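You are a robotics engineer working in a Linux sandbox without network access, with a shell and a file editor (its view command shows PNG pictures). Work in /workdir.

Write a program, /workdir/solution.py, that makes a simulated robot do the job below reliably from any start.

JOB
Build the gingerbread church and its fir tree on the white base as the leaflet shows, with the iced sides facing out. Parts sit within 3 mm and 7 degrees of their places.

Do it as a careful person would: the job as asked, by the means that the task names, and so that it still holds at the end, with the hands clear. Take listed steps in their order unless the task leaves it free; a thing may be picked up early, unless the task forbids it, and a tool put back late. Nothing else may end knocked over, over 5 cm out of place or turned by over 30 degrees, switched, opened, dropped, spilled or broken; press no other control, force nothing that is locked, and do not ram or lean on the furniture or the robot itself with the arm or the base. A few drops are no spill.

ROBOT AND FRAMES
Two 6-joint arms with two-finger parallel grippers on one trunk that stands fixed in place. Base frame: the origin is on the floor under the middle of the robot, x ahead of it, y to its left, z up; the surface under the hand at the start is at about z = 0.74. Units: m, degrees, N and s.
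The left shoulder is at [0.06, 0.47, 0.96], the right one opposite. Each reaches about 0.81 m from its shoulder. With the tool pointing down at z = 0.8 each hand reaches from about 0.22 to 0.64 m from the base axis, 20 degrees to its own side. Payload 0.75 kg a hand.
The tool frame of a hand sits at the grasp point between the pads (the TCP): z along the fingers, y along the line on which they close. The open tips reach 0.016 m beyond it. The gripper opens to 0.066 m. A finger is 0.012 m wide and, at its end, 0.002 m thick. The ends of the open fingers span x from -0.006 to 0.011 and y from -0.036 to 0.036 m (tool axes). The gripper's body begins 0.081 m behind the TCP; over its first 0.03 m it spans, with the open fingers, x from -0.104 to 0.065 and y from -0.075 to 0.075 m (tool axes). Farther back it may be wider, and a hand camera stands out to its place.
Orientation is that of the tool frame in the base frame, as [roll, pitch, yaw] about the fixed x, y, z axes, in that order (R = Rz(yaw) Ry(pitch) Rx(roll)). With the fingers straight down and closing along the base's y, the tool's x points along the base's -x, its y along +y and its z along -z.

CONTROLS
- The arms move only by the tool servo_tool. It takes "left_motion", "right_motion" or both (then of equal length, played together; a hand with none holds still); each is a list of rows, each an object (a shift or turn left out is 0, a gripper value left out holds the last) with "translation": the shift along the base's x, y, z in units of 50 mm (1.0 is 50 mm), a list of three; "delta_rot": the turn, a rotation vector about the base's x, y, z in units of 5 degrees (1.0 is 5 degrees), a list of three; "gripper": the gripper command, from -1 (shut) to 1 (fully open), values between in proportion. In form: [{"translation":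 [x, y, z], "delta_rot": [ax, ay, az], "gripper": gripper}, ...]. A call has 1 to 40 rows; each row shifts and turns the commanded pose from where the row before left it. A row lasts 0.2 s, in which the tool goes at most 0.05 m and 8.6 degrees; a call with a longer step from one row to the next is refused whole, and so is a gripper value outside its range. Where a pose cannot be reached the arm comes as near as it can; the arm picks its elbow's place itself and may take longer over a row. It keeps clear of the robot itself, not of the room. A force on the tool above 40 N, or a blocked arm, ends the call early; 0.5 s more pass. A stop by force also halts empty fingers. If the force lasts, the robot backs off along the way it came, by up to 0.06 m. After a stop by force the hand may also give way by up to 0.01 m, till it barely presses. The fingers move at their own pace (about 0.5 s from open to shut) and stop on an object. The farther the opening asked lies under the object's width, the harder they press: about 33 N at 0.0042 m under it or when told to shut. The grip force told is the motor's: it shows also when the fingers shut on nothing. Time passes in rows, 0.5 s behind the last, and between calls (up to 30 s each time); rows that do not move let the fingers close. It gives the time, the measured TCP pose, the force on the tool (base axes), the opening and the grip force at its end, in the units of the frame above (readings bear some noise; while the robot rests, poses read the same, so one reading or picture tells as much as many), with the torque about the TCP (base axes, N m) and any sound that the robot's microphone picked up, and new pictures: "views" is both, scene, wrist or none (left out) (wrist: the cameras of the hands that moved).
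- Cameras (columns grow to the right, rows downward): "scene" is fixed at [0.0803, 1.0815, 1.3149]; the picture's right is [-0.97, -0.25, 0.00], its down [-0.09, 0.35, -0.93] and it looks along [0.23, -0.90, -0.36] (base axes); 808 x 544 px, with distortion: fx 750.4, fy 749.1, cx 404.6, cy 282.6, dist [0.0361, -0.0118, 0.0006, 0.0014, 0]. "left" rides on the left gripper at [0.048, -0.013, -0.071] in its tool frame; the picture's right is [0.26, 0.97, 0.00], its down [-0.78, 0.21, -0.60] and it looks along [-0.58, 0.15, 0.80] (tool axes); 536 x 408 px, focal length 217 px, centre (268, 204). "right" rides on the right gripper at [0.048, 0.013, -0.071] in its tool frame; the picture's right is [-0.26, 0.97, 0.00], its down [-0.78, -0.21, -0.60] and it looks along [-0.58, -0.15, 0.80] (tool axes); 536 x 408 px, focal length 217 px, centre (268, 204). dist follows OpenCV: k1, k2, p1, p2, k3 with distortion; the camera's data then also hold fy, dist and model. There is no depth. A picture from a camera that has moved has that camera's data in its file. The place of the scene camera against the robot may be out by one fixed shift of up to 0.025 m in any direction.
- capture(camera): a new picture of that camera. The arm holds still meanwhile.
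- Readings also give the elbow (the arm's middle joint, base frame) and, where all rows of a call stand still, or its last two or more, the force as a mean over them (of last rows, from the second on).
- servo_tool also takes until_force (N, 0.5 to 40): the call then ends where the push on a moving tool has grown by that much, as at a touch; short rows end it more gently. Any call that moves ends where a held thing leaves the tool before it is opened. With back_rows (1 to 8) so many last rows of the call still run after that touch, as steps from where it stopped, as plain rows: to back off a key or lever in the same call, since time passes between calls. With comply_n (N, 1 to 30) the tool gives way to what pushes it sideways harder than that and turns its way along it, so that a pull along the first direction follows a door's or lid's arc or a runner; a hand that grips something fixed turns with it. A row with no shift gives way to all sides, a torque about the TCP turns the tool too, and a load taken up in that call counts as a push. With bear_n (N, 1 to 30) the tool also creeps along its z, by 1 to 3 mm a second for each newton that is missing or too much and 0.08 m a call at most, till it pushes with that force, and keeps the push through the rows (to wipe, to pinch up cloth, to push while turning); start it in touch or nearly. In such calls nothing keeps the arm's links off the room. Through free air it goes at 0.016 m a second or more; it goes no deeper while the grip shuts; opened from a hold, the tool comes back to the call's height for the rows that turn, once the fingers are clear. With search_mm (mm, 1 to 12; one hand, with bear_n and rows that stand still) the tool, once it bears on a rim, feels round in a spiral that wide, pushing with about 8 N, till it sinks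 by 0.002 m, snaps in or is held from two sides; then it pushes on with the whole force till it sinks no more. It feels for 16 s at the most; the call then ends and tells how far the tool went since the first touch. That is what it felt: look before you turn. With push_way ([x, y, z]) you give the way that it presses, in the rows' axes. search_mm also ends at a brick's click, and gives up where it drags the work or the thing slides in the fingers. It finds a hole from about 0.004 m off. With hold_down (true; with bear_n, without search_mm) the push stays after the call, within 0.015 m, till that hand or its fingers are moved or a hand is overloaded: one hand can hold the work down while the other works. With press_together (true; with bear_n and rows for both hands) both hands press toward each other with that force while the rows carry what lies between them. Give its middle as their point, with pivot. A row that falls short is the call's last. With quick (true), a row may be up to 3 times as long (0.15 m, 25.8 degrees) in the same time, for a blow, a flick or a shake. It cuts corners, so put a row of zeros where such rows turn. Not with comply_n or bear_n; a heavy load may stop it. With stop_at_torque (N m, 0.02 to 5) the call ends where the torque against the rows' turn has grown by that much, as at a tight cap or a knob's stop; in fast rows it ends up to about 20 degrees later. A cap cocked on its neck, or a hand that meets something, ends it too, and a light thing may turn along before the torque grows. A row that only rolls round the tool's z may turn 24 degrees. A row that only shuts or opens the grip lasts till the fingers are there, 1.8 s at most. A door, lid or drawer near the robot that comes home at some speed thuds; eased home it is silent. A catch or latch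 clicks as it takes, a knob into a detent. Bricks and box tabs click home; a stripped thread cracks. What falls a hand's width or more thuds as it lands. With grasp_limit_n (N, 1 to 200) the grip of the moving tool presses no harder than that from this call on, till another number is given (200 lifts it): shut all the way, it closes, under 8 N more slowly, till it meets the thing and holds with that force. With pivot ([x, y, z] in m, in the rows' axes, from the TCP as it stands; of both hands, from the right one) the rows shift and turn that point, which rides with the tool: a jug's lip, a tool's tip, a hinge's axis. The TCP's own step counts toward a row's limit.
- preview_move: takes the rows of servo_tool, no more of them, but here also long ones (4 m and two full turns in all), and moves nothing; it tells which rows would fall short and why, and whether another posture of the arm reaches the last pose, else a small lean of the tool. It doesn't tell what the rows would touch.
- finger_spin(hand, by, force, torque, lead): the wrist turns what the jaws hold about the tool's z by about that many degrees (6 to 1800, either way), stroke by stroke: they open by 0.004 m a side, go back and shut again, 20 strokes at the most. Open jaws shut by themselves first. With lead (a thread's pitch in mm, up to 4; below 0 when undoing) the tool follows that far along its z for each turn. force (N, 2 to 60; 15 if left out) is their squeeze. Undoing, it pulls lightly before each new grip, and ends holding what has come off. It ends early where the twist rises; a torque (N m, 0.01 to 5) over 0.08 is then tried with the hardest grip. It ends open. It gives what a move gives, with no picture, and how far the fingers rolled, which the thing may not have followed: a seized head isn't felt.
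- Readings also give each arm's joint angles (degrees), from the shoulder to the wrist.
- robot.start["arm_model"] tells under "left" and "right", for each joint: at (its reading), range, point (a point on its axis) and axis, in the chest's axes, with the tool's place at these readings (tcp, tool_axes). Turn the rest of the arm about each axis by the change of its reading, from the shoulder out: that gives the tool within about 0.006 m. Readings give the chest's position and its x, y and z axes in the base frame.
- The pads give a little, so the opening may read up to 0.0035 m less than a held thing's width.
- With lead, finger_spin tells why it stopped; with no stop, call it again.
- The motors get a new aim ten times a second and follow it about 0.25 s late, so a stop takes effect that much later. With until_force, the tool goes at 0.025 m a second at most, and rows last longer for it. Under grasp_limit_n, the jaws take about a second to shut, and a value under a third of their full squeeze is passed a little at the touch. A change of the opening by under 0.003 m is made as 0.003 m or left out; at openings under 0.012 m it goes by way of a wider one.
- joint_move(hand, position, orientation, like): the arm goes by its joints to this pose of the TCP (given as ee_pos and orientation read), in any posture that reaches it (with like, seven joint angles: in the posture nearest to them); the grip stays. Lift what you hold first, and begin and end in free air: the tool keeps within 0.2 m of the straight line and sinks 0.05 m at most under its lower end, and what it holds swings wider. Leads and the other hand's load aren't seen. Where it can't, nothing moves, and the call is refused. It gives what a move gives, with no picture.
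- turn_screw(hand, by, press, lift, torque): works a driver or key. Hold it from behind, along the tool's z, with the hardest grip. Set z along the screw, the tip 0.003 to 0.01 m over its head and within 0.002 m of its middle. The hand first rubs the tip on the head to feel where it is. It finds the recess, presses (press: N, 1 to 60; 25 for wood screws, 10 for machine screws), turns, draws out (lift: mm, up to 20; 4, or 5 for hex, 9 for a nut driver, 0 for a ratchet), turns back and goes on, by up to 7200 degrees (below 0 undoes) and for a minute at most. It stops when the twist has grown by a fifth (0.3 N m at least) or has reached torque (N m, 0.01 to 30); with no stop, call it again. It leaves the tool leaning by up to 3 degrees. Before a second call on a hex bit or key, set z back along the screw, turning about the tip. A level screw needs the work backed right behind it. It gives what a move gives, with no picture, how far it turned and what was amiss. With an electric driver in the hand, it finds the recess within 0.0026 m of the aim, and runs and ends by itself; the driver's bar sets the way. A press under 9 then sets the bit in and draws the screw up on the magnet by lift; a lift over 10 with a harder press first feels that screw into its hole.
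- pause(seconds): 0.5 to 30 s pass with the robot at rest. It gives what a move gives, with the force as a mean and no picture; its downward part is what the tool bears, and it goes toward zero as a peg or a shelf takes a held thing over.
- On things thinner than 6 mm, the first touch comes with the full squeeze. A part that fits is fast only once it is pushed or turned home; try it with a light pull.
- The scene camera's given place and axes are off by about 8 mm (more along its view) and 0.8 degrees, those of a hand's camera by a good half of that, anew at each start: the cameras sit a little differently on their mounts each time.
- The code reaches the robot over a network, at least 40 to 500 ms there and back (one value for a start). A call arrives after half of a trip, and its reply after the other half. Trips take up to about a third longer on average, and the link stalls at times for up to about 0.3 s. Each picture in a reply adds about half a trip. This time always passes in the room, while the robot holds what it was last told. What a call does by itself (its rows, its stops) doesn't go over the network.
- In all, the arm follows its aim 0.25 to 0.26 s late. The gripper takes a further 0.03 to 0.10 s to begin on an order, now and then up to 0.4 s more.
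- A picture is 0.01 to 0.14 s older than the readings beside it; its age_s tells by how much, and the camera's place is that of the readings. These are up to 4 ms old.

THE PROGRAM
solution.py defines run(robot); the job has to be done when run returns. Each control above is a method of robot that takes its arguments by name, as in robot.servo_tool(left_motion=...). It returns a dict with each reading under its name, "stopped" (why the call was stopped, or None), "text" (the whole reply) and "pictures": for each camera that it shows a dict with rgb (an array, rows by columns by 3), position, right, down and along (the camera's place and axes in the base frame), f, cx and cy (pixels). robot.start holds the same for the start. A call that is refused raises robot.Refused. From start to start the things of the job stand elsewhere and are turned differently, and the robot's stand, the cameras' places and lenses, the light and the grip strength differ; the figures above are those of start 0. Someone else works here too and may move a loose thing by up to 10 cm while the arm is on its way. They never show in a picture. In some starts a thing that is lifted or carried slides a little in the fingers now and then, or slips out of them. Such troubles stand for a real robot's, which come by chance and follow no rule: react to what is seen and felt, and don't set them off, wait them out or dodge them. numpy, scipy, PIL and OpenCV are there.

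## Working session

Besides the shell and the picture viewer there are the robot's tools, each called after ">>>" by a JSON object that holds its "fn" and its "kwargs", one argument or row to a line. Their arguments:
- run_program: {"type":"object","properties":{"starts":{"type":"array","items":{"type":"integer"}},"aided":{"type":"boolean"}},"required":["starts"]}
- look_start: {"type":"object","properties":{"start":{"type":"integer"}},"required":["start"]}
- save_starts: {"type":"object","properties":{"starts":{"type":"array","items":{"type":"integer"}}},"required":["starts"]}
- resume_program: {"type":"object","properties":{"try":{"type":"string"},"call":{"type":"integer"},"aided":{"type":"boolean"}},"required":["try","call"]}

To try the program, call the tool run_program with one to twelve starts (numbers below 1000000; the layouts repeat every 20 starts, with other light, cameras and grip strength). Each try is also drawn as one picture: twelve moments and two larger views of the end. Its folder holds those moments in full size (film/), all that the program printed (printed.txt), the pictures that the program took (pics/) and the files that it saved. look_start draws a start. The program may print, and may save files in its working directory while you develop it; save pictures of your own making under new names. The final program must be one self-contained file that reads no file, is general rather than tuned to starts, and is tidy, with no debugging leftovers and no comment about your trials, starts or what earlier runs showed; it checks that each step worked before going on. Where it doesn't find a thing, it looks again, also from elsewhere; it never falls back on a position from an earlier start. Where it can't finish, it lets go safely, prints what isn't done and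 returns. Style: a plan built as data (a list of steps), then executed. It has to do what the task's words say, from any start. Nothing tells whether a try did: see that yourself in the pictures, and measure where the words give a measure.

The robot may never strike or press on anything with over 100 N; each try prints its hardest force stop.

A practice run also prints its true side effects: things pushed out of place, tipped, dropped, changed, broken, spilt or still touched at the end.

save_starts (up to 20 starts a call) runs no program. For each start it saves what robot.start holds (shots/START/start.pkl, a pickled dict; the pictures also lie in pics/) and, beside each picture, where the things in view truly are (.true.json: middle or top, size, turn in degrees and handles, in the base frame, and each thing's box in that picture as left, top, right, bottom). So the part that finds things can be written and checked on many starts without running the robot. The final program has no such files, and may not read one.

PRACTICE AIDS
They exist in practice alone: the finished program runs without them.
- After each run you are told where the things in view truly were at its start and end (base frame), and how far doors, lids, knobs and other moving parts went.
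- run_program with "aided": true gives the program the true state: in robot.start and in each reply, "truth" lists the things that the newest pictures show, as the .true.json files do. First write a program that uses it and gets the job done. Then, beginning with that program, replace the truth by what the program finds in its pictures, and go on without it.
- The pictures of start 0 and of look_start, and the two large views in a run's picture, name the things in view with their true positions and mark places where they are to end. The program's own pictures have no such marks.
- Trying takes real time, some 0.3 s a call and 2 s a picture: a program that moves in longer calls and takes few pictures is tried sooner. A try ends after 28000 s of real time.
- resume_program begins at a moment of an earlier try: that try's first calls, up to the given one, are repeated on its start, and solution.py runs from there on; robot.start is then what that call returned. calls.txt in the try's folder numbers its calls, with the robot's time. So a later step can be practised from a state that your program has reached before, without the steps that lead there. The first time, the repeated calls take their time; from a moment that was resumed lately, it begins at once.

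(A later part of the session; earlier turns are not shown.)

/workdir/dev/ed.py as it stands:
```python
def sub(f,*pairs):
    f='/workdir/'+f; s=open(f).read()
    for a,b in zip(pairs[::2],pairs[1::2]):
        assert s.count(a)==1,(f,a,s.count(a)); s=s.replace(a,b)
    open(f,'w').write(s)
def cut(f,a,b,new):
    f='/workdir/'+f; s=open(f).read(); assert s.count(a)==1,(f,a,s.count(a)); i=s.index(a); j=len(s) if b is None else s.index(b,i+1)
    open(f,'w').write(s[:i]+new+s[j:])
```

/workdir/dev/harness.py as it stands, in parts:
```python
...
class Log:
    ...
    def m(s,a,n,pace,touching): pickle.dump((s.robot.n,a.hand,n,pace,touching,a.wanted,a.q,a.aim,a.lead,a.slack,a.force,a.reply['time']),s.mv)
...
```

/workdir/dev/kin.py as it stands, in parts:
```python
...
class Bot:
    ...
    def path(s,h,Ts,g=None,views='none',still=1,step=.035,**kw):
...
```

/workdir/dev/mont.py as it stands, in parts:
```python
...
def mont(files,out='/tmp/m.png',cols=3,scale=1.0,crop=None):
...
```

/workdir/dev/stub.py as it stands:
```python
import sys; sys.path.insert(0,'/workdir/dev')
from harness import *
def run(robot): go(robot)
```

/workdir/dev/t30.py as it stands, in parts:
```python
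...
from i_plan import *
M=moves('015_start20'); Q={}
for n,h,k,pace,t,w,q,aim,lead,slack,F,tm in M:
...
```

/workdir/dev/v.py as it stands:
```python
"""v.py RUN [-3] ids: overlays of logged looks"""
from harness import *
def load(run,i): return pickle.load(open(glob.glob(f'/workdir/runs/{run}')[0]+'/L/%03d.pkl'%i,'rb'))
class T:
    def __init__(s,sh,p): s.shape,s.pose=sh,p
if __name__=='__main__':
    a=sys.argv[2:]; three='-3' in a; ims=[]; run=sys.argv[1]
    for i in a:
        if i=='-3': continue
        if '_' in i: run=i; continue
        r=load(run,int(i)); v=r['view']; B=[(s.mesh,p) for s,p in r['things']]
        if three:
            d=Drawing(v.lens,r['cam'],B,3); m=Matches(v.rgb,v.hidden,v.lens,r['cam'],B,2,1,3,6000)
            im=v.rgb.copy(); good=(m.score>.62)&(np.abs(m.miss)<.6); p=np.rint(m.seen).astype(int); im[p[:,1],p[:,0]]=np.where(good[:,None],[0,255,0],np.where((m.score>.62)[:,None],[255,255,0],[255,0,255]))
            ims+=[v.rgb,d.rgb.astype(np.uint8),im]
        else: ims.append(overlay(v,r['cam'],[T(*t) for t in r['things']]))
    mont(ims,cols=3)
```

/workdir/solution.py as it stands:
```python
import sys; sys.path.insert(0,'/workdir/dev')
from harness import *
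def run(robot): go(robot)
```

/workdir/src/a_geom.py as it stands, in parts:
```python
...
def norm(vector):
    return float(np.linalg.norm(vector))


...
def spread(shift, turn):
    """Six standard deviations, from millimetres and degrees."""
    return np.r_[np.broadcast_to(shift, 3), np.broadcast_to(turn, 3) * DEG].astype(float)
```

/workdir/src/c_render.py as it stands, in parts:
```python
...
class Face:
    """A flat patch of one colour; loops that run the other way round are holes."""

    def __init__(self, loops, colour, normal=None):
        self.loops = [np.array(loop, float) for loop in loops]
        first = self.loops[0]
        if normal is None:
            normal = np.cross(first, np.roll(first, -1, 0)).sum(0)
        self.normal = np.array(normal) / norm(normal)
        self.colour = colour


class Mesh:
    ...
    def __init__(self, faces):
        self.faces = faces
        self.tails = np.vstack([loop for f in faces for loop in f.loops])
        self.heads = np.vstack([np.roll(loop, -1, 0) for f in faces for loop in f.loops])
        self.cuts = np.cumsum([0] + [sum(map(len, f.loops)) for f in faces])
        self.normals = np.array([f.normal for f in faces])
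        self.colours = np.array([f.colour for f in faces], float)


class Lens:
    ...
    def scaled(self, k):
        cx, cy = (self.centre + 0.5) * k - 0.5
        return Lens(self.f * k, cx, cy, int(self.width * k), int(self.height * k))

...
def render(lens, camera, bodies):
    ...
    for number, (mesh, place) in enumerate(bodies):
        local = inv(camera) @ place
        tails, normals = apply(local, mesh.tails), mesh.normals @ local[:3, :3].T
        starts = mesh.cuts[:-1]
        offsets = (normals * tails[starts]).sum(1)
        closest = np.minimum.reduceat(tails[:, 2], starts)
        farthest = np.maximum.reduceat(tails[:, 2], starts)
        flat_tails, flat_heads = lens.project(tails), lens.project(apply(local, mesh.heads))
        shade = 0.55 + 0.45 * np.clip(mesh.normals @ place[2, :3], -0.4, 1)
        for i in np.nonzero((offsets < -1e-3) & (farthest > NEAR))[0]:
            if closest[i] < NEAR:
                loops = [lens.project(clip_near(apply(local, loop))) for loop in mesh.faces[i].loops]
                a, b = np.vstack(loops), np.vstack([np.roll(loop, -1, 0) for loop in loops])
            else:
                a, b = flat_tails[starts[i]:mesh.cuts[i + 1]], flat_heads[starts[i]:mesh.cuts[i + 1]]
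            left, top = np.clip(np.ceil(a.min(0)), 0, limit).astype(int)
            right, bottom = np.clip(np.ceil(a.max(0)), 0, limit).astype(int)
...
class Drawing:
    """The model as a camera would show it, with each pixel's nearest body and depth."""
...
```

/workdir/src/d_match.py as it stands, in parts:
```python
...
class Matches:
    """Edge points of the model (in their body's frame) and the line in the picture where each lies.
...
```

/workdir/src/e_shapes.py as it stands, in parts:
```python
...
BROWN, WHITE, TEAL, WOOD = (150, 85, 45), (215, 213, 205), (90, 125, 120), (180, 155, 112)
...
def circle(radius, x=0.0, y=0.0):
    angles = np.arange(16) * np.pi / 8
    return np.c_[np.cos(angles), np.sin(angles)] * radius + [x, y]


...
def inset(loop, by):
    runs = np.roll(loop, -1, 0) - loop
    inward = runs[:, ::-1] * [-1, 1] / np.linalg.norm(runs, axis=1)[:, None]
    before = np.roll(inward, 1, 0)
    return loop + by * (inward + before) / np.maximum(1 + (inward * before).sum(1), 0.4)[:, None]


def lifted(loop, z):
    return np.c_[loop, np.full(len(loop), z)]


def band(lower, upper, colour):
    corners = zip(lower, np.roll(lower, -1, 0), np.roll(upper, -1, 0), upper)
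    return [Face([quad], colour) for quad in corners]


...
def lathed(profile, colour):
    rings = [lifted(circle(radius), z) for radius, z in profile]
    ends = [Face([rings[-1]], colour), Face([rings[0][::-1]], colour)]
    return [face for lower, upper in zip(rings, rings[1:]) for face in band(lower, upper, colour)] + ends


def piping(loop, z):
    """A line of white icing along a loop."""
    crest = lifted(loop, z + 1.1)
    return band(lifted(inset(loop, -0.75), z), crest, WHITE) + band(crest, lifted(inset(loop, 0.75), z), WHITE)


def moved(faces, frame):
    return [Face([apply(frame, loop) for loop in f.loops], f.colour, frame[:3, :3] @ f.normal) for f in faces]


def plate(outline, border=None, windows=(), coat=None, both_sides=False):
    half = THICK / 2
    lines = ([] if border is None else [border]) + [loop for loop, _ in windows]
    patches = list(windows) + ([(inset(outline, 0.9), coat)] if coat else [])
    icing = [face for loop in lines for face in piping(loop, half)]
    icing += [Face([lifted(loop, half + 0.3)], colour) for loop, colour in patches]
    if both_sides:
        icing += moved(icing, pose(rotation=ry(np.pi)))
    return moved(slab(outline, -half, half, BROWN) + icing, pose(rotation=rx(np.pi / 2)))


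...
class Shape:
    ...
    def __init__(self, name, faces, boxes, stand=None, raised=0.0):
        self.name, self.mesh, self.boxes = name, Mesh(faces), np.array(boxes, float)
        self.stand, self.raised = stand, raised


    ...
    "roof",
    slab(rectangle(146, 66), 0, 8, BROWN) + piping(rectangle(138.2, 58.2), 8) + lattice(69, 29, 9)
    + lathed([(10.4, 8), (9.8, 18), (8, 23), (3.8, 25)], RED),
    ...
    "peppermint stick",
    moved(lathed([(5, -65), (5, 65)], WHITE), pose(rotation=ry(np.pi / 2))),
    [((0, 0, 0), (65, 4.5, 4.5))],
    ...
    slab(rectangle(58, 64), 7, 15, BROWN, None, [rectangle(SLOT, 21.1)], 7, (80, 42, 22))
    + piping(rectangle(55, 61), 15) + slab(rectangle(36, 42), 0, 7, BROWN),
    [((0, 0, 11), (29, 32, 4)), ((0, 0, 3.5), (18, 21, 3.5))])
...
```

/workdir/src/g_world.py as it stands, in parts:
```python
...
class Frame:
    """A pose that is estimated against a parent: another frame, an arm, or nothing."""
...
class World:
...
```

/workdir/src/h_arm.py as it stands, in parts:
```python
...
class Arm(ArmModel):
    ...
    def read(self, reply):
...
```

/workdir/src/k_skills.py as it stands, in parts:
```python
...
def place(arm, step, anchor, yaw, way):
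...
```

>>> {"fn": "run_program", "kwargs": {
  "starts": [20],
  "aided": true
}}

```text
start 20: the program ran to its end; ended at 17 s after 32 calls; force stops 0; side effects: none; picture: runs/016_start20/film.png
truly, at the start (base frame, m): gingerbread gable wall middle [0.53, -0.27, 0.802], turned -90.0 degrees; gingerbread gable wall middle [0.53, -0.415, 0.802], turned -90.0 degrees; gingerbread long wall middle [0.44, -0.285, 0.785], turned -90.0 degrees; gingerbread long wall middle [0.44, -0.425, 0.785], turned -90.0 degrees; gingerbread narrow tower wall middle [0.53, 0.34, 0.813], turned -90.0 degrees; gingerbread narrow tower wall middle [0.53, 0.255, 0.813], turned -90.0 degrees; gingerbread wide tower wall middle [0.53, 0.165, 0.813], turned -90.0 degrees; gingerbread wide tower wall middle [0.425, 0.325, 0.813], turned -90.0 degrees; gingerbread spire foot middle [0.425, 0.17, 0.779], turned -90.0 degrees; gingerbread spire top middle [0.425, 0.245, 0.804], turned -90.0 degrees; gingerbread fir tree foot middle [0.315, 0.21, 0.777], turned -90.0 degrees; gingerbread fir tree top middle [0.315, 0.31, 0.787], turned -90.0 degrees; gingerbread roof middle [0.3, -0.15, 0.762], turned -90.0 degrees; gingerbread roof middle [0.3, 0.04, 0.762], turned -90.0 degrees; peppermint stick middle [0.295, -0.38, 0.763], turned -90.0 degrees; gingerbread tower lid middle [0.38, -0.345, 0.757], turned 160.0 degrees
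truly, at the end (base frame, m): gingerbread gable wall middle [0.53, -0.27, 0.802], turned -90.0 degrees; gingerbread gable wall middle [0.53, -0.415, 0.802], turned -90.0 degrees; gingerbread long wall middle [0.44, -0.285, 0.785], turned -90.0 degrees; gingerbread long wall middle [0.44, -0.425, 0.785], turned -90.0 degrees; gingerbread narrow tower wall middle [0.53, 0.34, 0.813], turned -90.0 degrees; gingerbread narrow tower wall middle [0.53, 0.255, 0.813], turned -90.0 degrees; gingerbread wide tower wall middle [0.53, 0.165, 0.813], turned -90.0 degrees; gingerbread wide tower wall middle [0.425, 0.325, 0.813], turned -90.0 degrees; gingerbread spire foot middle [0.425, 0.17, 0.779], turned -90.0 degrees; gingerbread spire top middle [0.425, 0.245, 0.804], turned -90.0 degrees; gingerbread fir tree foot middle [0.315, 0.21, 0.777], turned -90.0 degrees; gingerbread fir tree top middle [0.315, 0.31, 0.787], turned -90.0 degrees; gingerbread roof middle [0.3, -0.15, 0.762], turned -90.0 degrees; gingerbread roof middle [0.3, 0.04, 0.762], turned -90.0 degrees; peppermint stick middle [0.295, -0.38, 0.763], turned -90.0 degrees; gingerbread tower lid middle [0.38, -0.345, 0.757], turned 160.0 degrees
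```

```bash
cd /workdir; cp dev/stub.py solution.py; cut -c1-330 runs/016_start20/out.txt
```

```text
fail [ 0.65  0.23 -0.73] right hand would fall short: row 19, 20, 21, 22 (row 19: the arm would meet the robot's body; short by 0.004 m and 0.0 degrees; another posture of the arm reaches the last pose)
fail (0, 0, -1) right hand would fall short: row 19, 20, 21, 22, 23, 24, 25, 26, 27, 28, 29, 30, 31, 32, 33, 34, 35, 36, 37, 38 (row 19: the arm would meet the robot's body; short by 0.005 m and 0.0 degrees; no clear posture reaches the last pose from here; it does with the tool turned by [-4.0, 14.0, 1.0] degrees about the base
fail (-1, 0, 0) right hand would fall short: row 19, 20, 21, 22, 23, 24, 25, 26, 27, 28, 29, 30, 31, 32, 33, 34, 35, 36, 37, 38 (row 19: the arm would meet the robot's body; short by 0.005 m and 0.0 degrees; no clear posture reaches the last pose from here)
fail (0, 1, 0) right hand would fall short: row 31, 36, 37, 38 (row 31: the arm would meet the robot's body; short by 0.006 m and 0.0 degrees; no clear posture reaches the last pose from here; it does with the tool turned by [4.0, 12.0, 8.0] degrees about the base axes)
fail (1, 0, 0) right hand would fall short: row 8, 9, 10, 11, 12, 13, 14, 15, 16, 17, 18, 19, 20, 21, 22, 23, 24, 25, 26, 27, 28, 29, 30, 31, 32, 33, 34, 35, 36, 37, 38 (row 8: the arm would meet the robot's body; short by 0.004 m and 0.0 degrees; another posture of the arm reaches the last pose)
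y0 z790 yaw0 right hand would fall short: row 22, 23, 24, 25, 26, 27, 28, 29, 30, 31, 32, 33, 34, 35, 36, 37, 38 (row 22: the arm would meet the robot's body; short by 0.011 m and 0.0 degrees; no clear posture reaches the last pose from here)
y0 z790 yaw90 right hand would fall short: row 17, 18, 19, 20, 21, 22, 23, 24, 25, 26, 27, 28, 29, 30, 31, 32, 33, 34, 35, 36, 37, 38 (row 17: the arm would meet the robot's body; short by 0.006 m and 0.0 degrees; no clear posture reaches the last pose from here)
y0 z790 yaw180 right hand would fall short: row 22, 23, 24, 25, 26, 27, 28, 29, 30, 31, 32, 33, 34, 35, 36, 37, 38 (row 22: the arm would meet the robot's body; short by 0.01 m and 0.0 degrees; no clear posture reaches the last pose from here)
y0 z900 yaw0 every row is in reach
y0 z900 yaw90 every row is in reach
y0 z900 yaw180 every row is in reach
y0 z1000 yaw0 every row is in reach
y0 z1000 yaw90 every row is in reach
y0 z1000 yaw180 every row is in reach
y-200 z790 yaw0 right hand would fall short: row 21, 22, 23, 24, 25, 26, 27, 28, 29, 30, 31, 32, 33, 34, 35, 36, 37, 38 (row 21: the arm would meet the robot's body; short by 0.003 m and 0.0 degrees; no clear posture reaches the last pose from here)
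y-200 z790 yaw90 right hand would fall short: row 17, 18, 19, 20, 21, 22, 23, 24, 25, 26, 27, 28, 29, 30, 31, 32, 33, 34, 35, 36, 37, 38 (row 17: the arm would meet the robot's body; short by 0.006 m and 0.0 degrees; no clear posture reaches the last pose from here)
y-200 z790 yaw180 right hand would fall short: row 22, 23, 24, 25, 26, 27, 28, 29, 30, 31, 32, 33, 34, 35, 36, 37, 38 (row 22: the arm would meet the robot's body; short by 0.01 m and 0.0 degrees; no clear posture reaches the last pose from here)
y-200 z900 yaw0 every row is in reach
y-200 z900 yaw90 every row is in reach
y-200 z900 yaw180 every row is in reach
y-200 z1000 yaw0 every row is in reach
y-200 z1000 yaw90 every row is in reach
y-200 z1000 yaw180 every row is in reach
down x150 y0 right hand would fall short: row 18, 19, 20, 21, 22, 23, 24, 25, 26, 27, 28, 29, 30, 31, 32, 33, 34, 35, 36, 37, 38 (row 18: the arm would meet the robot's body; short by 0.006 m and 0.0 degrees; no clear posture reaches the last pose from here)
down x150 y-200 right hand would fall short: row 18, 19, 20, 21, 22, 23, 24, 25, 26, 27, 28, 29, 30, 31, 32, 33, 34, 35, 36, 37, 38 (row 18: the arm would meet the robot's body; short by 0.007 m and 0.0 degrees; no clear posture reaches the last pose from here)
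down x200 y0 right hand would fall short: row 28, 29, 30, 31, 32, 33, 34, 35, 36, 37, 38 (row 28: the arm would meet the robot's body; short by 0.008 m and 0.0 degrees; no clear posture reaches the last pose from here; it does with the tool turned by [0.0, 30.0, 0.0] degrees about the base axes)
down x200 y-200 right hand would fall short: row 28, 29, 30, 31, 32, 33, 34, 35, 36, 37, 38 (row 28: the arm would meet the robot's body; short by 0.007 m and 0.0 degrees; no clear posture reaches the last pose from here; it does with the tool turned by [0.0, 30.0, 0.0] degrees about the base axes)
down x250 y0 every row is in reach
down x250 y-200 every row is in reach
time: 15.2
left_ee_pos: [0.2482, 0.4686, 1.0501]
left_orientation: [-178.8, 0.5, -179.8]
left_wrist_force: [4.1, -0.7, 1.5]
left_ft_torque: [0.02, 0.14, -0.01]
left_grip_width: 0.0659
left_grip_force: 0.1
left_joint angles: [-0.9, -32.9, 0.0, 121.9, 1.2, 90.7, -0.8]
left_elbow: [-0.053, 0.468, 1.244]
right_ee_pos: [0.2472, 0.0092, 0.8401]
right_orientation: [178.0, 43.7, -164.9]
right_wrist_force: [0.7, 1.6, 2.4]
right_ft_torque: [-0.15, -0.13, -0.18]
right_grip_width: 0.0659
right_grip_force: 0.1
right_joint angles: [82.7, 32.8, 0.0, 97.8, -60.2, 46.1, 109.5]
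right_elbow: [0.087, -0.259, 1.18]
right joints allow a turn about the tool's z of: [40.0, -30.0]
chest position: [-0.0, 0.0, 0.9601]
chest axes: [[1.0, 0.0, 0.0], [0.0, 1.0, 0.0], [0.0, 0.0, 1.0]]
time: 16.9
left_ee_pos: [0.2482, 0.4686, 1.05]
left_orientation: [-178.8, 0.5, -179.8]
left_wrist_force: [2.5, -0.8, 1.2]
left_ft_torque: [0.05, 0.13, 0.02]
left_grip_width: 0.0659
left_grip_force: 0.0
left_joint angles: [-0.9, -32.9, 0.0, 121.9, 1.2, 90.6, -0.8]
left_elbow: [-0.053, 0.468, 1.244]
right_ee_pos: [0.2693, 0.016, 0.8164]
right_orientation: [177.5, 43.4, -165.5]
right_wrist_force: [-2.5, -8.3, 3.9]
right_ft_torque: [-0.17, -0.01, -0.21]
right_grip_width: 0.0659
right_grip_force: 0.0
right_joint angles: [79.9, 37.1, 0.0, 95.2, -62.3, 43.2, 110.4]
right_elbow: [0.0999, -0.2449, 1.163]
right hand out of reach, approached as far as the arm can: row 5 (row 5: the arm would meet the robot's body; short by 0.006 m and 0.0 degrees)
right joints allow a turn about the tool's z of: [50.0, 0.0]
chest position: [-0.0, 0.0, 0.9601]
chest axes: [[1.0, 0.0, 0.0], [0.0, 1.0, 0.0], [0.0, 0.0, 1.0]] None ['stopped', 'text', 'time', 'left_ee_pos', 'left_orientation', 'left_wrist_force', 'left_ft_torque', 'left_grip_width', 'left_grip_force', 'left_joint angles', 'left_elbow', 'right_ee_pos', 'right_orientation', 'right_wrist_force', 'right_ft_torque', 'right_gri
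```

```bash
cd /workdir/dev; cat > z.py <<'EOF'
"""z.py RUN id name ...: zoomed 3-panel"""
from v import *
ims=[]
for run,i,name in zip(*[iter(sys.argv[1:])]*3):
    r=load(run,int(i)); v=r['view']; B=[(s.mesh,p) for s,p in r['things']]; k=[i for i,(s,p) in enumerate(r['things']) if name in s.name]
    d=Drawing(v.lens,r['cam'],B,3); m=Matches(v.rgb,v.hidden,v.lens,r['cam'],B,2,1,3,6000)
    k=max(k,key=lambda j:((d.owner==j)&~v.hidden).sum()); ys,xs=np.nonzero((d.owner==k)&~v.hidden); c=np.array([xs.min()+xs.max(),ys.min()+ys.max()])/2; h=max(np.ptp(xs),np.ptp(ys))/2+12; z=220/h
    M=np.array([[z,0,220-z*c[0]],[0,z,220-z*c[1]]]); W=lambda a:cv2.warpAffine(a,M,(440,440),flags=cv2.INTER_CUBIC)
    im=v.rgb.copy(); im[v.hidden]//=3; im=W(im); good=(m.score>.62)&(np.abs(m.miss)<.6)
    for p,g,s in zip(m.seen*z+M[:,2],good,m.score): cv2.circle(im,tuple(np.rint(p).astype(int).tolist()),1,(0,255,0) if g else (255,255,0) if s>.62 else (255,0,255),-1)
    ims+=[W(v.rgb),W(d.rgb.astype(np.uint8)),im]
mont(ims,cols=3)
EOF
python3 z.py 015_start13 115 "spire foot" 015_start13 112 "spire foot" 015_start13 79 roof;  cp /tmp/m.png /tmp/m1.png; python3 z.py 015_start13 95 stick 015_start13 21 "long" 015_start13 110 "tree foot"
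```

```text
(no output)
```

View /tmp/m1.png

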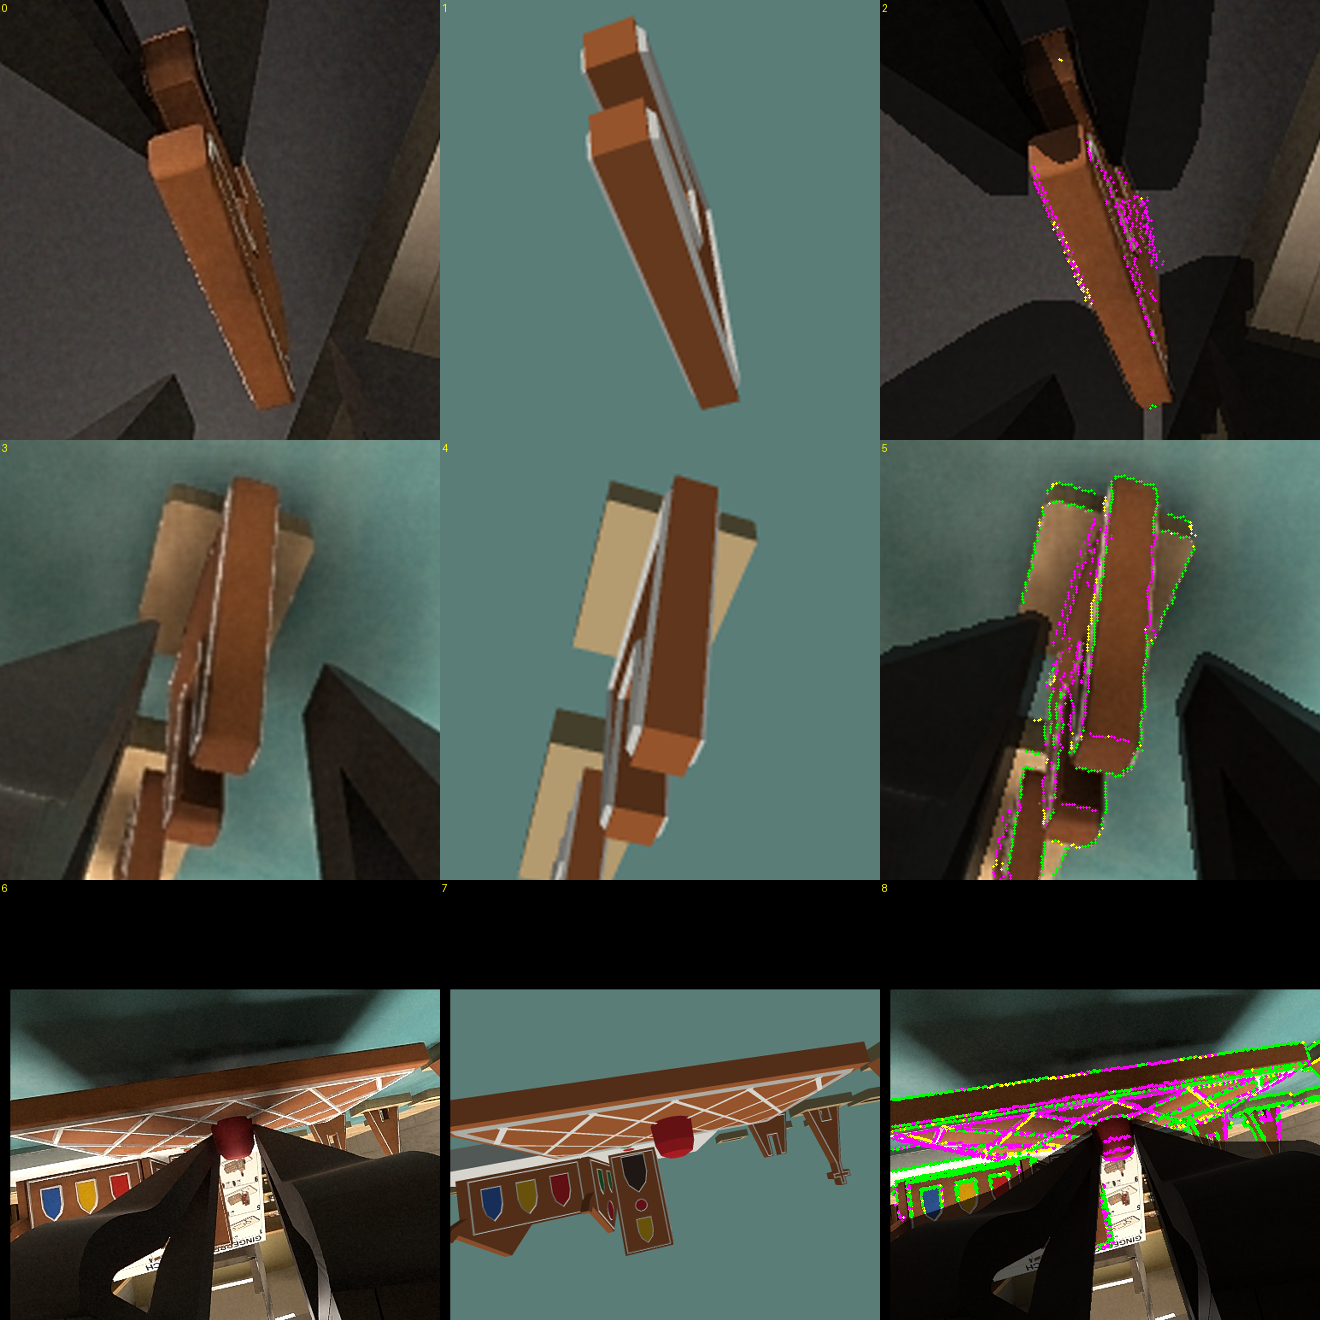

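View /tmp/m.png

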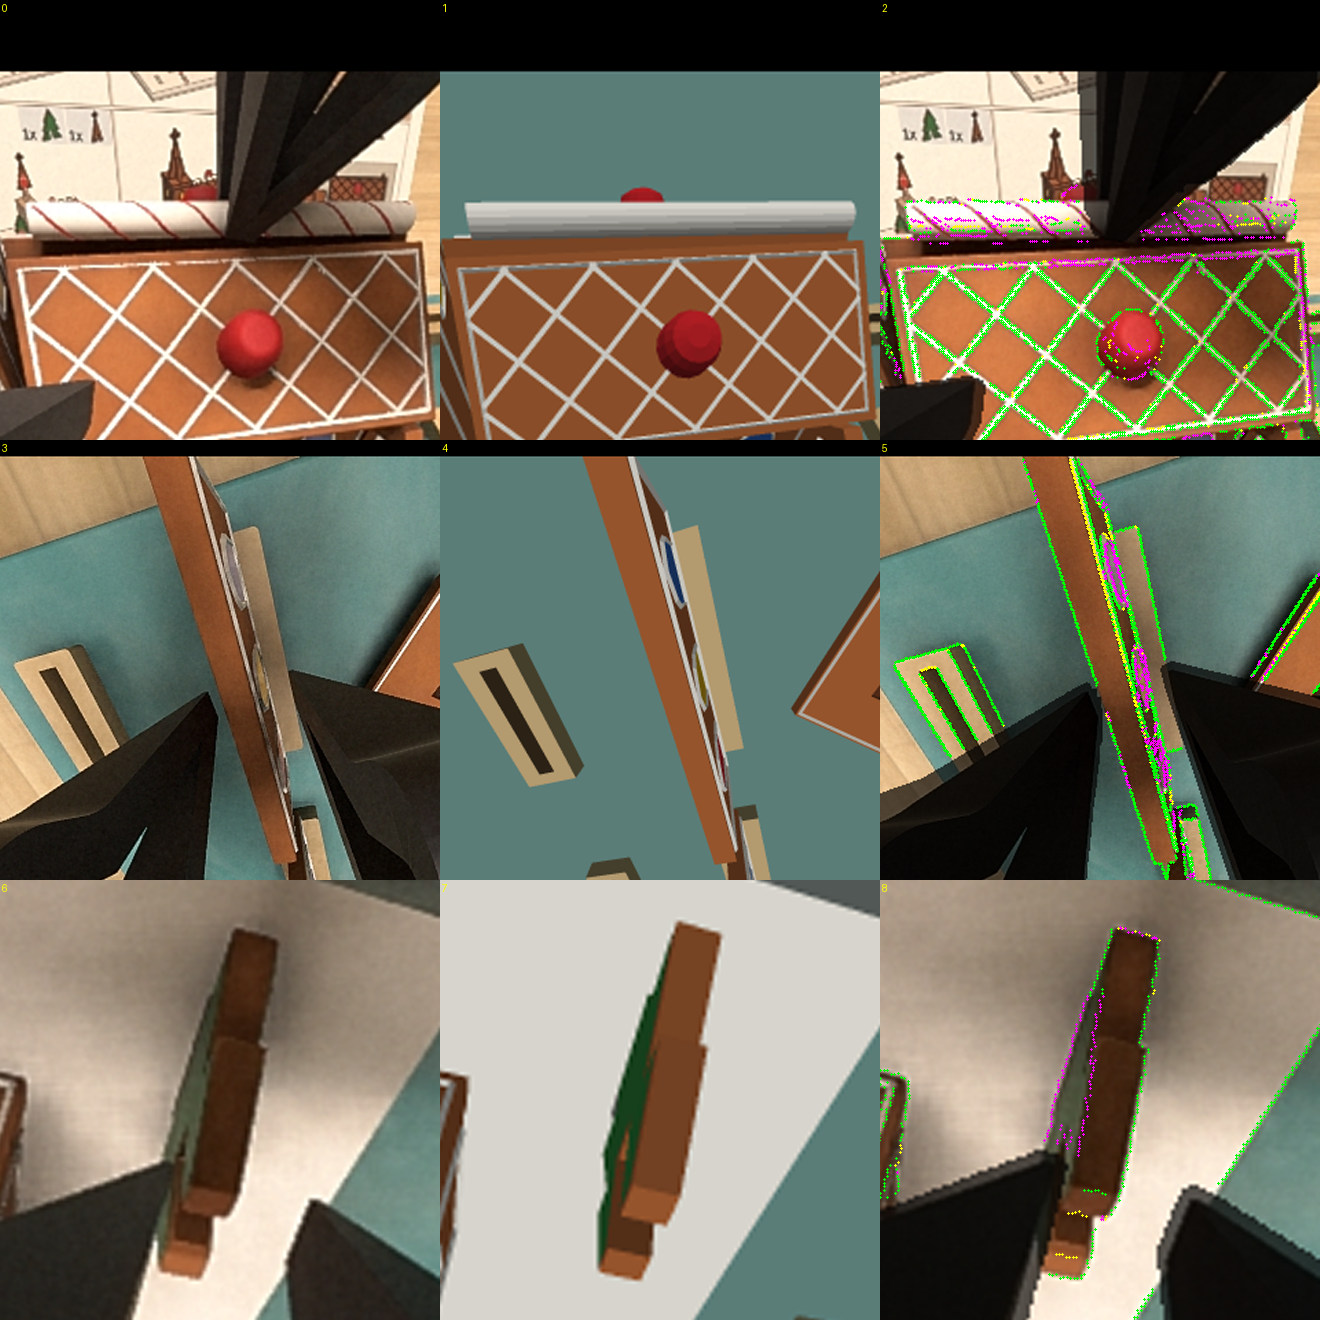

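```bash
cd /workdir; cat > /tmp/e5.py <<'EOF'
import sys; sys.path.insert(0,'/workdir/dev')
from ed import *
sub('src/c_render.py','def __init__(self, loops, colour, normal=None):','def __init__(self, loops, colour, rounded=False):',
'''        if normal is None:
            normal = np.cross(first, np.roll(first, -1, 0)).sum(0)
        self.normal = np.array(normal) / norm(normal)
        self.colour = colour
''','''        normal = np.cross(first, np.roll(first, -1, 0)).sum(0)
        self.normal, self.colour, self.rounded = normal / norm(normal), colour, rounded
''','''        self.colours = np.array([f.colour for f in faces], float)
''','''        self.colours = np.array([f.colour for f in faces], float)
        self.rounded = np.array([f.rounded for f in faces])
''','shade = 0.55 + 0.45 * np.clip(mesh.normals @ place[2, :3], -0.4, 1)','shade = np.where(mesh.rounded, 0.8, 0.55 + 0.45 * np.clip(mesh.normals @ place[2, :3], -0.4, 1))',
'loops that run the other way round are holes.','loops that run the other way round are holes. Rounded ones are not shaded.')
sub('src/e_shapes.py','def band(lower, upper, colour):','def band(lower, upper, colour, rounded=False):','Face([quad], colour)','Face([quad], colour, rounded)',
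'[Face([rings[-1]], colour), Face([rings[0][::-1]], colour)]','[Face([rings[-1]], colour, True), Face([rings[0][::-1]], colour, True)]','band(lower, upper, colour)]','band(lower, upper, colour, True)]',
'f.colour, frame[:3, :3] @ f.normal)','f.colour, f.rounded)',
'def piping(loop, z):','def piping(loop, z, height=1.1):','z + 1.1)','z + height)',
'''    return band(lifted(inset(loop, -0.75), z), crest, WHITE) + band(crest, lifted(inset(loop, 0.75), z), WHITE)''',
'''    outer, inner = (lifted(inset(loop, by), z) for by in (-0.75, 0.75))
    return band(outer, crest, WHITE, True) + band(crest, inner, WHITE, True)''',
'piping(loop, half)]','piping(loop, half, 0.4 if both_sides else 1.1)]')
EOF
python3 /tmp/e5.py; cd dev; cat > t32.py <<'EOF'
from v import *
import re
SRC=open('/workdir/src/e_shapes.py').read()
def shapes(*subs):
    s=SRC
    for a,b in zip(subs[::2],subs[1::2]): assert a in s,a; s=s.replace(a,b)
    g={}; exec(s,g); return {v.name:v for v in g.values() if isinstance(v,g['Shape'])}
def looks(name,runs,n=10):
    o=[(r,int(m[1])) for r in runs for l in open(f'/workdir/runs/{r}/out.txt') if (m:=re.search(r'#(\d+) . \S+ ([a-z ]+) (\d+) (\S+) (\d+) (\S+)',l)) and name in m[2] and int(m[5])>1200 and float(m[6])>.8 and int(m[1])>11]
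    return [load(*o[k]) for k in sorted(set(np.linspace(0,len(o)-1,n).astype(int)))]
def score(R,name,S):
    o=[]
    for r in R:
        w=World(); cam=Frame(w,None,r['cam'],spread(.5,.3)); v=r['view']
        if 'own' not in r: d=Drawing(v.lens.scaled(.5),r['cam'],[(s.mesh,p) for s,p in r['things']],1); r['own']=set(np.unique(d.owner))|{0}
        for i,(s,p) in enumerate(r['things']):
            if i in r['own']: w.add(S.get(s.name,s),None,p,spread(1,1))
        w.fit(v,cam,CLOSE[1:]); t=max([t for t in w.things if name in t.name],key=lambda t:t.area)
        m=Matches(v.rgb,v.hidden,v.lens,cam.pose,[(t.shape.mesh,t.pose) for t in w.things],2); k=m.body==w.things.index(t)
        o.append(np.mean(np.clip((m.score[k]-.55)/.4,0,1)/(1+(m.miss[k]/.6)**2)))
    return np.array(o)
def sweep(R,name,a,fmt,vals,*fixed):
    for x in vals: o=score(R,name,shapes(a,fmt%x,*fixed)); print(name,fmt%x,'%.3f'%o.mean(),o,flush=True)
if __name__=='__main__':
    runs=['015_start13','013_start20']
    if sys.argv[1]=='a':
        R=looks('wall',runs,16); sweep(R,'wall','else 1.1','else %s',(.3,.5,.7,.9,1.1)); sweep(R,'wall','(-0.75, 0.75)','(-%s, %s)',[(x,x) for x in (.6,.9,1.05)],'else 1.1','else 0.7')
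    else:
        R=looks('spire foot',runs+['015_start20']); sweep(R,'spire foot','0.4 if','%s if',(.1,.25,.4,.6))
        R=looks('roof',runs[:1],8); sweep(R,'roof','58.2), 8)','58.2), 8, %s)',(.3,.7,1.1)); sweep(R,'roof','29, 9)','29, %s)',(8.1,8.4,8.7),'58.2), 8)','58.2), 8, .7)')
        R=looks('lid',runs[:1],8); sweep(R,'lid','61), 15)','61), 15, %s)',(.3,.7,1.1))
        R=looks('stick',runs[:1],8); sweep(R,'stick','(5, -65), (5, 65)','(%s, -65), (%s, 65)',[(x,x) for x in (4.8,5,5.2)])
EOF
python3 t32.py a > /tmp/a.txt & python3 t32.py b; wait; cat /tmp/a.txt
```

```text
spire foot 0.1 if 0.411 [0.31 0.43 0.51 0.5  0.33 0.44 0.31 0.45 0.42]
spire foot 0.25 if 0.417 [0.36 0.43 0.5  0.48 0.28 0.47 0.34 0.47 0.43]
spire foot 0.4 if 0.402 [0.4  0.41 0.5  0.41 0.22 0.49 0.34 0.44 0.41]
spire foot 0.6 if 0.362 [0.39 0.37 0.47 0.34 0.02 0.49 0.34 0.47 0.36]
roof 58.2), 8, 0.3) 0.354 [0.31 0.14 0.14 0.6  0.55 0.34 0.42 0.35]
roof 58.2), 8, 0.7) 0.359 [0.31 0.16 0.15 0.6  0.55 0.34 0.42 0.34]
roof 58.2), 8, 1.1) 0.368 [0.34 0.17 0.18 0.61 0.55 0.34 0.43 0.34]
roof 29, 8.1) 0.348 [0.26 0.09 0.15 0.62 0.54 0.33 0.43 0.36]
roof 29, 8.4) 0.360 [0.3  0.15 0.15 0.61 0.54 0.34 0.43 0.35]
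roof 29, 8.7) 0.366 [0.32 0.17 0.16 0.61 0.55 0.34 0.43 0.35]
lid 61), 15, 0.3) 0.265 [0.27 0.19 0.08 0.19 0.38 0.45 0.3 ]
lid 61), 15, 0.7) 0.273 [0.27 0.19 0.08 0.19 0.41 0.46 0.3 ]
lid 61), 15, 1.1) 0.263 [0.27 0.19 0.08 0.19 0.36 0.44 0.3 ]
stick (4.8, -65), (4.8, 65) 0.306 [0.49 0.36 0.46 0.18 0.07 0.27]
stick (5, -65), (5, 65) 0.302 [0.46 0.35 0.47 0.19 0.09 0.25]
stick (5.2, -65), (5.2, 65) 0.264 [0.39 0.34 0.46 0.18 0.09 0.12]
wall else 0.3 0.409 [0.47 0.64 0.45 0.   0.47 0.37 0.3  0.36 0.32 0.61 0.27 0.26 0.73 0.69 0.3  0.32]
wall else 0.5 0.422 [0.47 0.64 0.45 0.   0.51 0.4  0.37 0.39 0.35 0.61 0.27 0.26 0.73 0.69 0.31 0.32]
wall else 0.7 0.433 [0.46 0.64 0.45 0.   0.54 0.39 0.48 0.43 0.35 0.61 0.27 0.27 0.72 0.69 0.31 0.32]
wall else 0.9 0.439 [0.45 0.64 0.45 0.   0.56 0.37 0.51 0.47 0.35 0.61 0.25 0.33 0.72 0.68 0.31 0.32]
wall else 1.1 0.433 [0.43 0.64 0.45 0.   0.56 0.32 0.46 0.49 0.36 0.62 0.23 0.32 0.73 0.68 0.32 0.32]
wall (-0.6, 0.6) 0.428 [0.46 0.64 0.45 0.   0.53 0.4  0.46 0.42 0.37 0.61 0.27 0.27 0.72 0.68 0.32 0.24]
wall (-0.9, 0.9) 0.432 [0.46 0.63 0.45 0.   0.52 0.39 0.48 0.43 0.34 0.61 0.27 0.27 0.73 0.68 0.31 0.33]
wall (-1.05, 1.05) 0.423 [0.46 0.63 0.45 0.   0.49 0.38 0.49 0.42 0.3  0.61 0.27 0.27 0.72 0.69 0.29 0.29]
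```

```bash
cd /workdir; sed -i 's/0.4 if both_sides else 1.1/0.25 if both_sides else 0.9/; s/height=1.1/height=0.9/' src/e_shapes.py; grep -E "#.*lid" runs/015_start13/out.txt | cut -c1-150; cd dev; python3 z.py 015_start13 98 lid 015_start13 101 lid 015_start13 86 roof
```

```text
272 #97 r t664/1230 tower lid 1259 0.60 11964 0.99 | 0.73 0.60 0.63 [-0.12 -0.17 0.19 | -0.33 0.51 0.17]
273 #98 r t667/1233 tower lid 1599 0.34 21443 0.98 | 0.59 0.34 0.37 [-0.15 -0.20 0.30 | -0.70 0.50 0.22]
276 #99 r t672/1242 tower lid 1460 0.10 21724 0.97 | 0.74 0.10 0.11 [-0.04 0.01 -0.03 | 0.02 -0.00 -0.02]
277 #100 r t678/1253 tower lid 1455 0.31 21643 0.97 | 0.69 0.31 0.32 [-0.19 -0.04 0.41 | -0.17 0.68 -0.09]
280 #101 l t686/1270 tower lid 260 0.60 2965 0.97 | 0.75 0.60 0.64 [0.38 0.16 -0.27 | 0.21 -0.25 0.10]
284 #102 l t691/1281 tower lid 265 0.69 2733 0.97 | 0.79 0.69 0.71 [-0.39 0.20 0.27 | 0.06 -0.08 0.20]
287 #103 r t696/1292 tower lid 1100 0.56 13235 0.99 | 0.64 0.56 0.55 [-0.07 -0.03 -0.02 | -0.11 0.08 -0.01]
```

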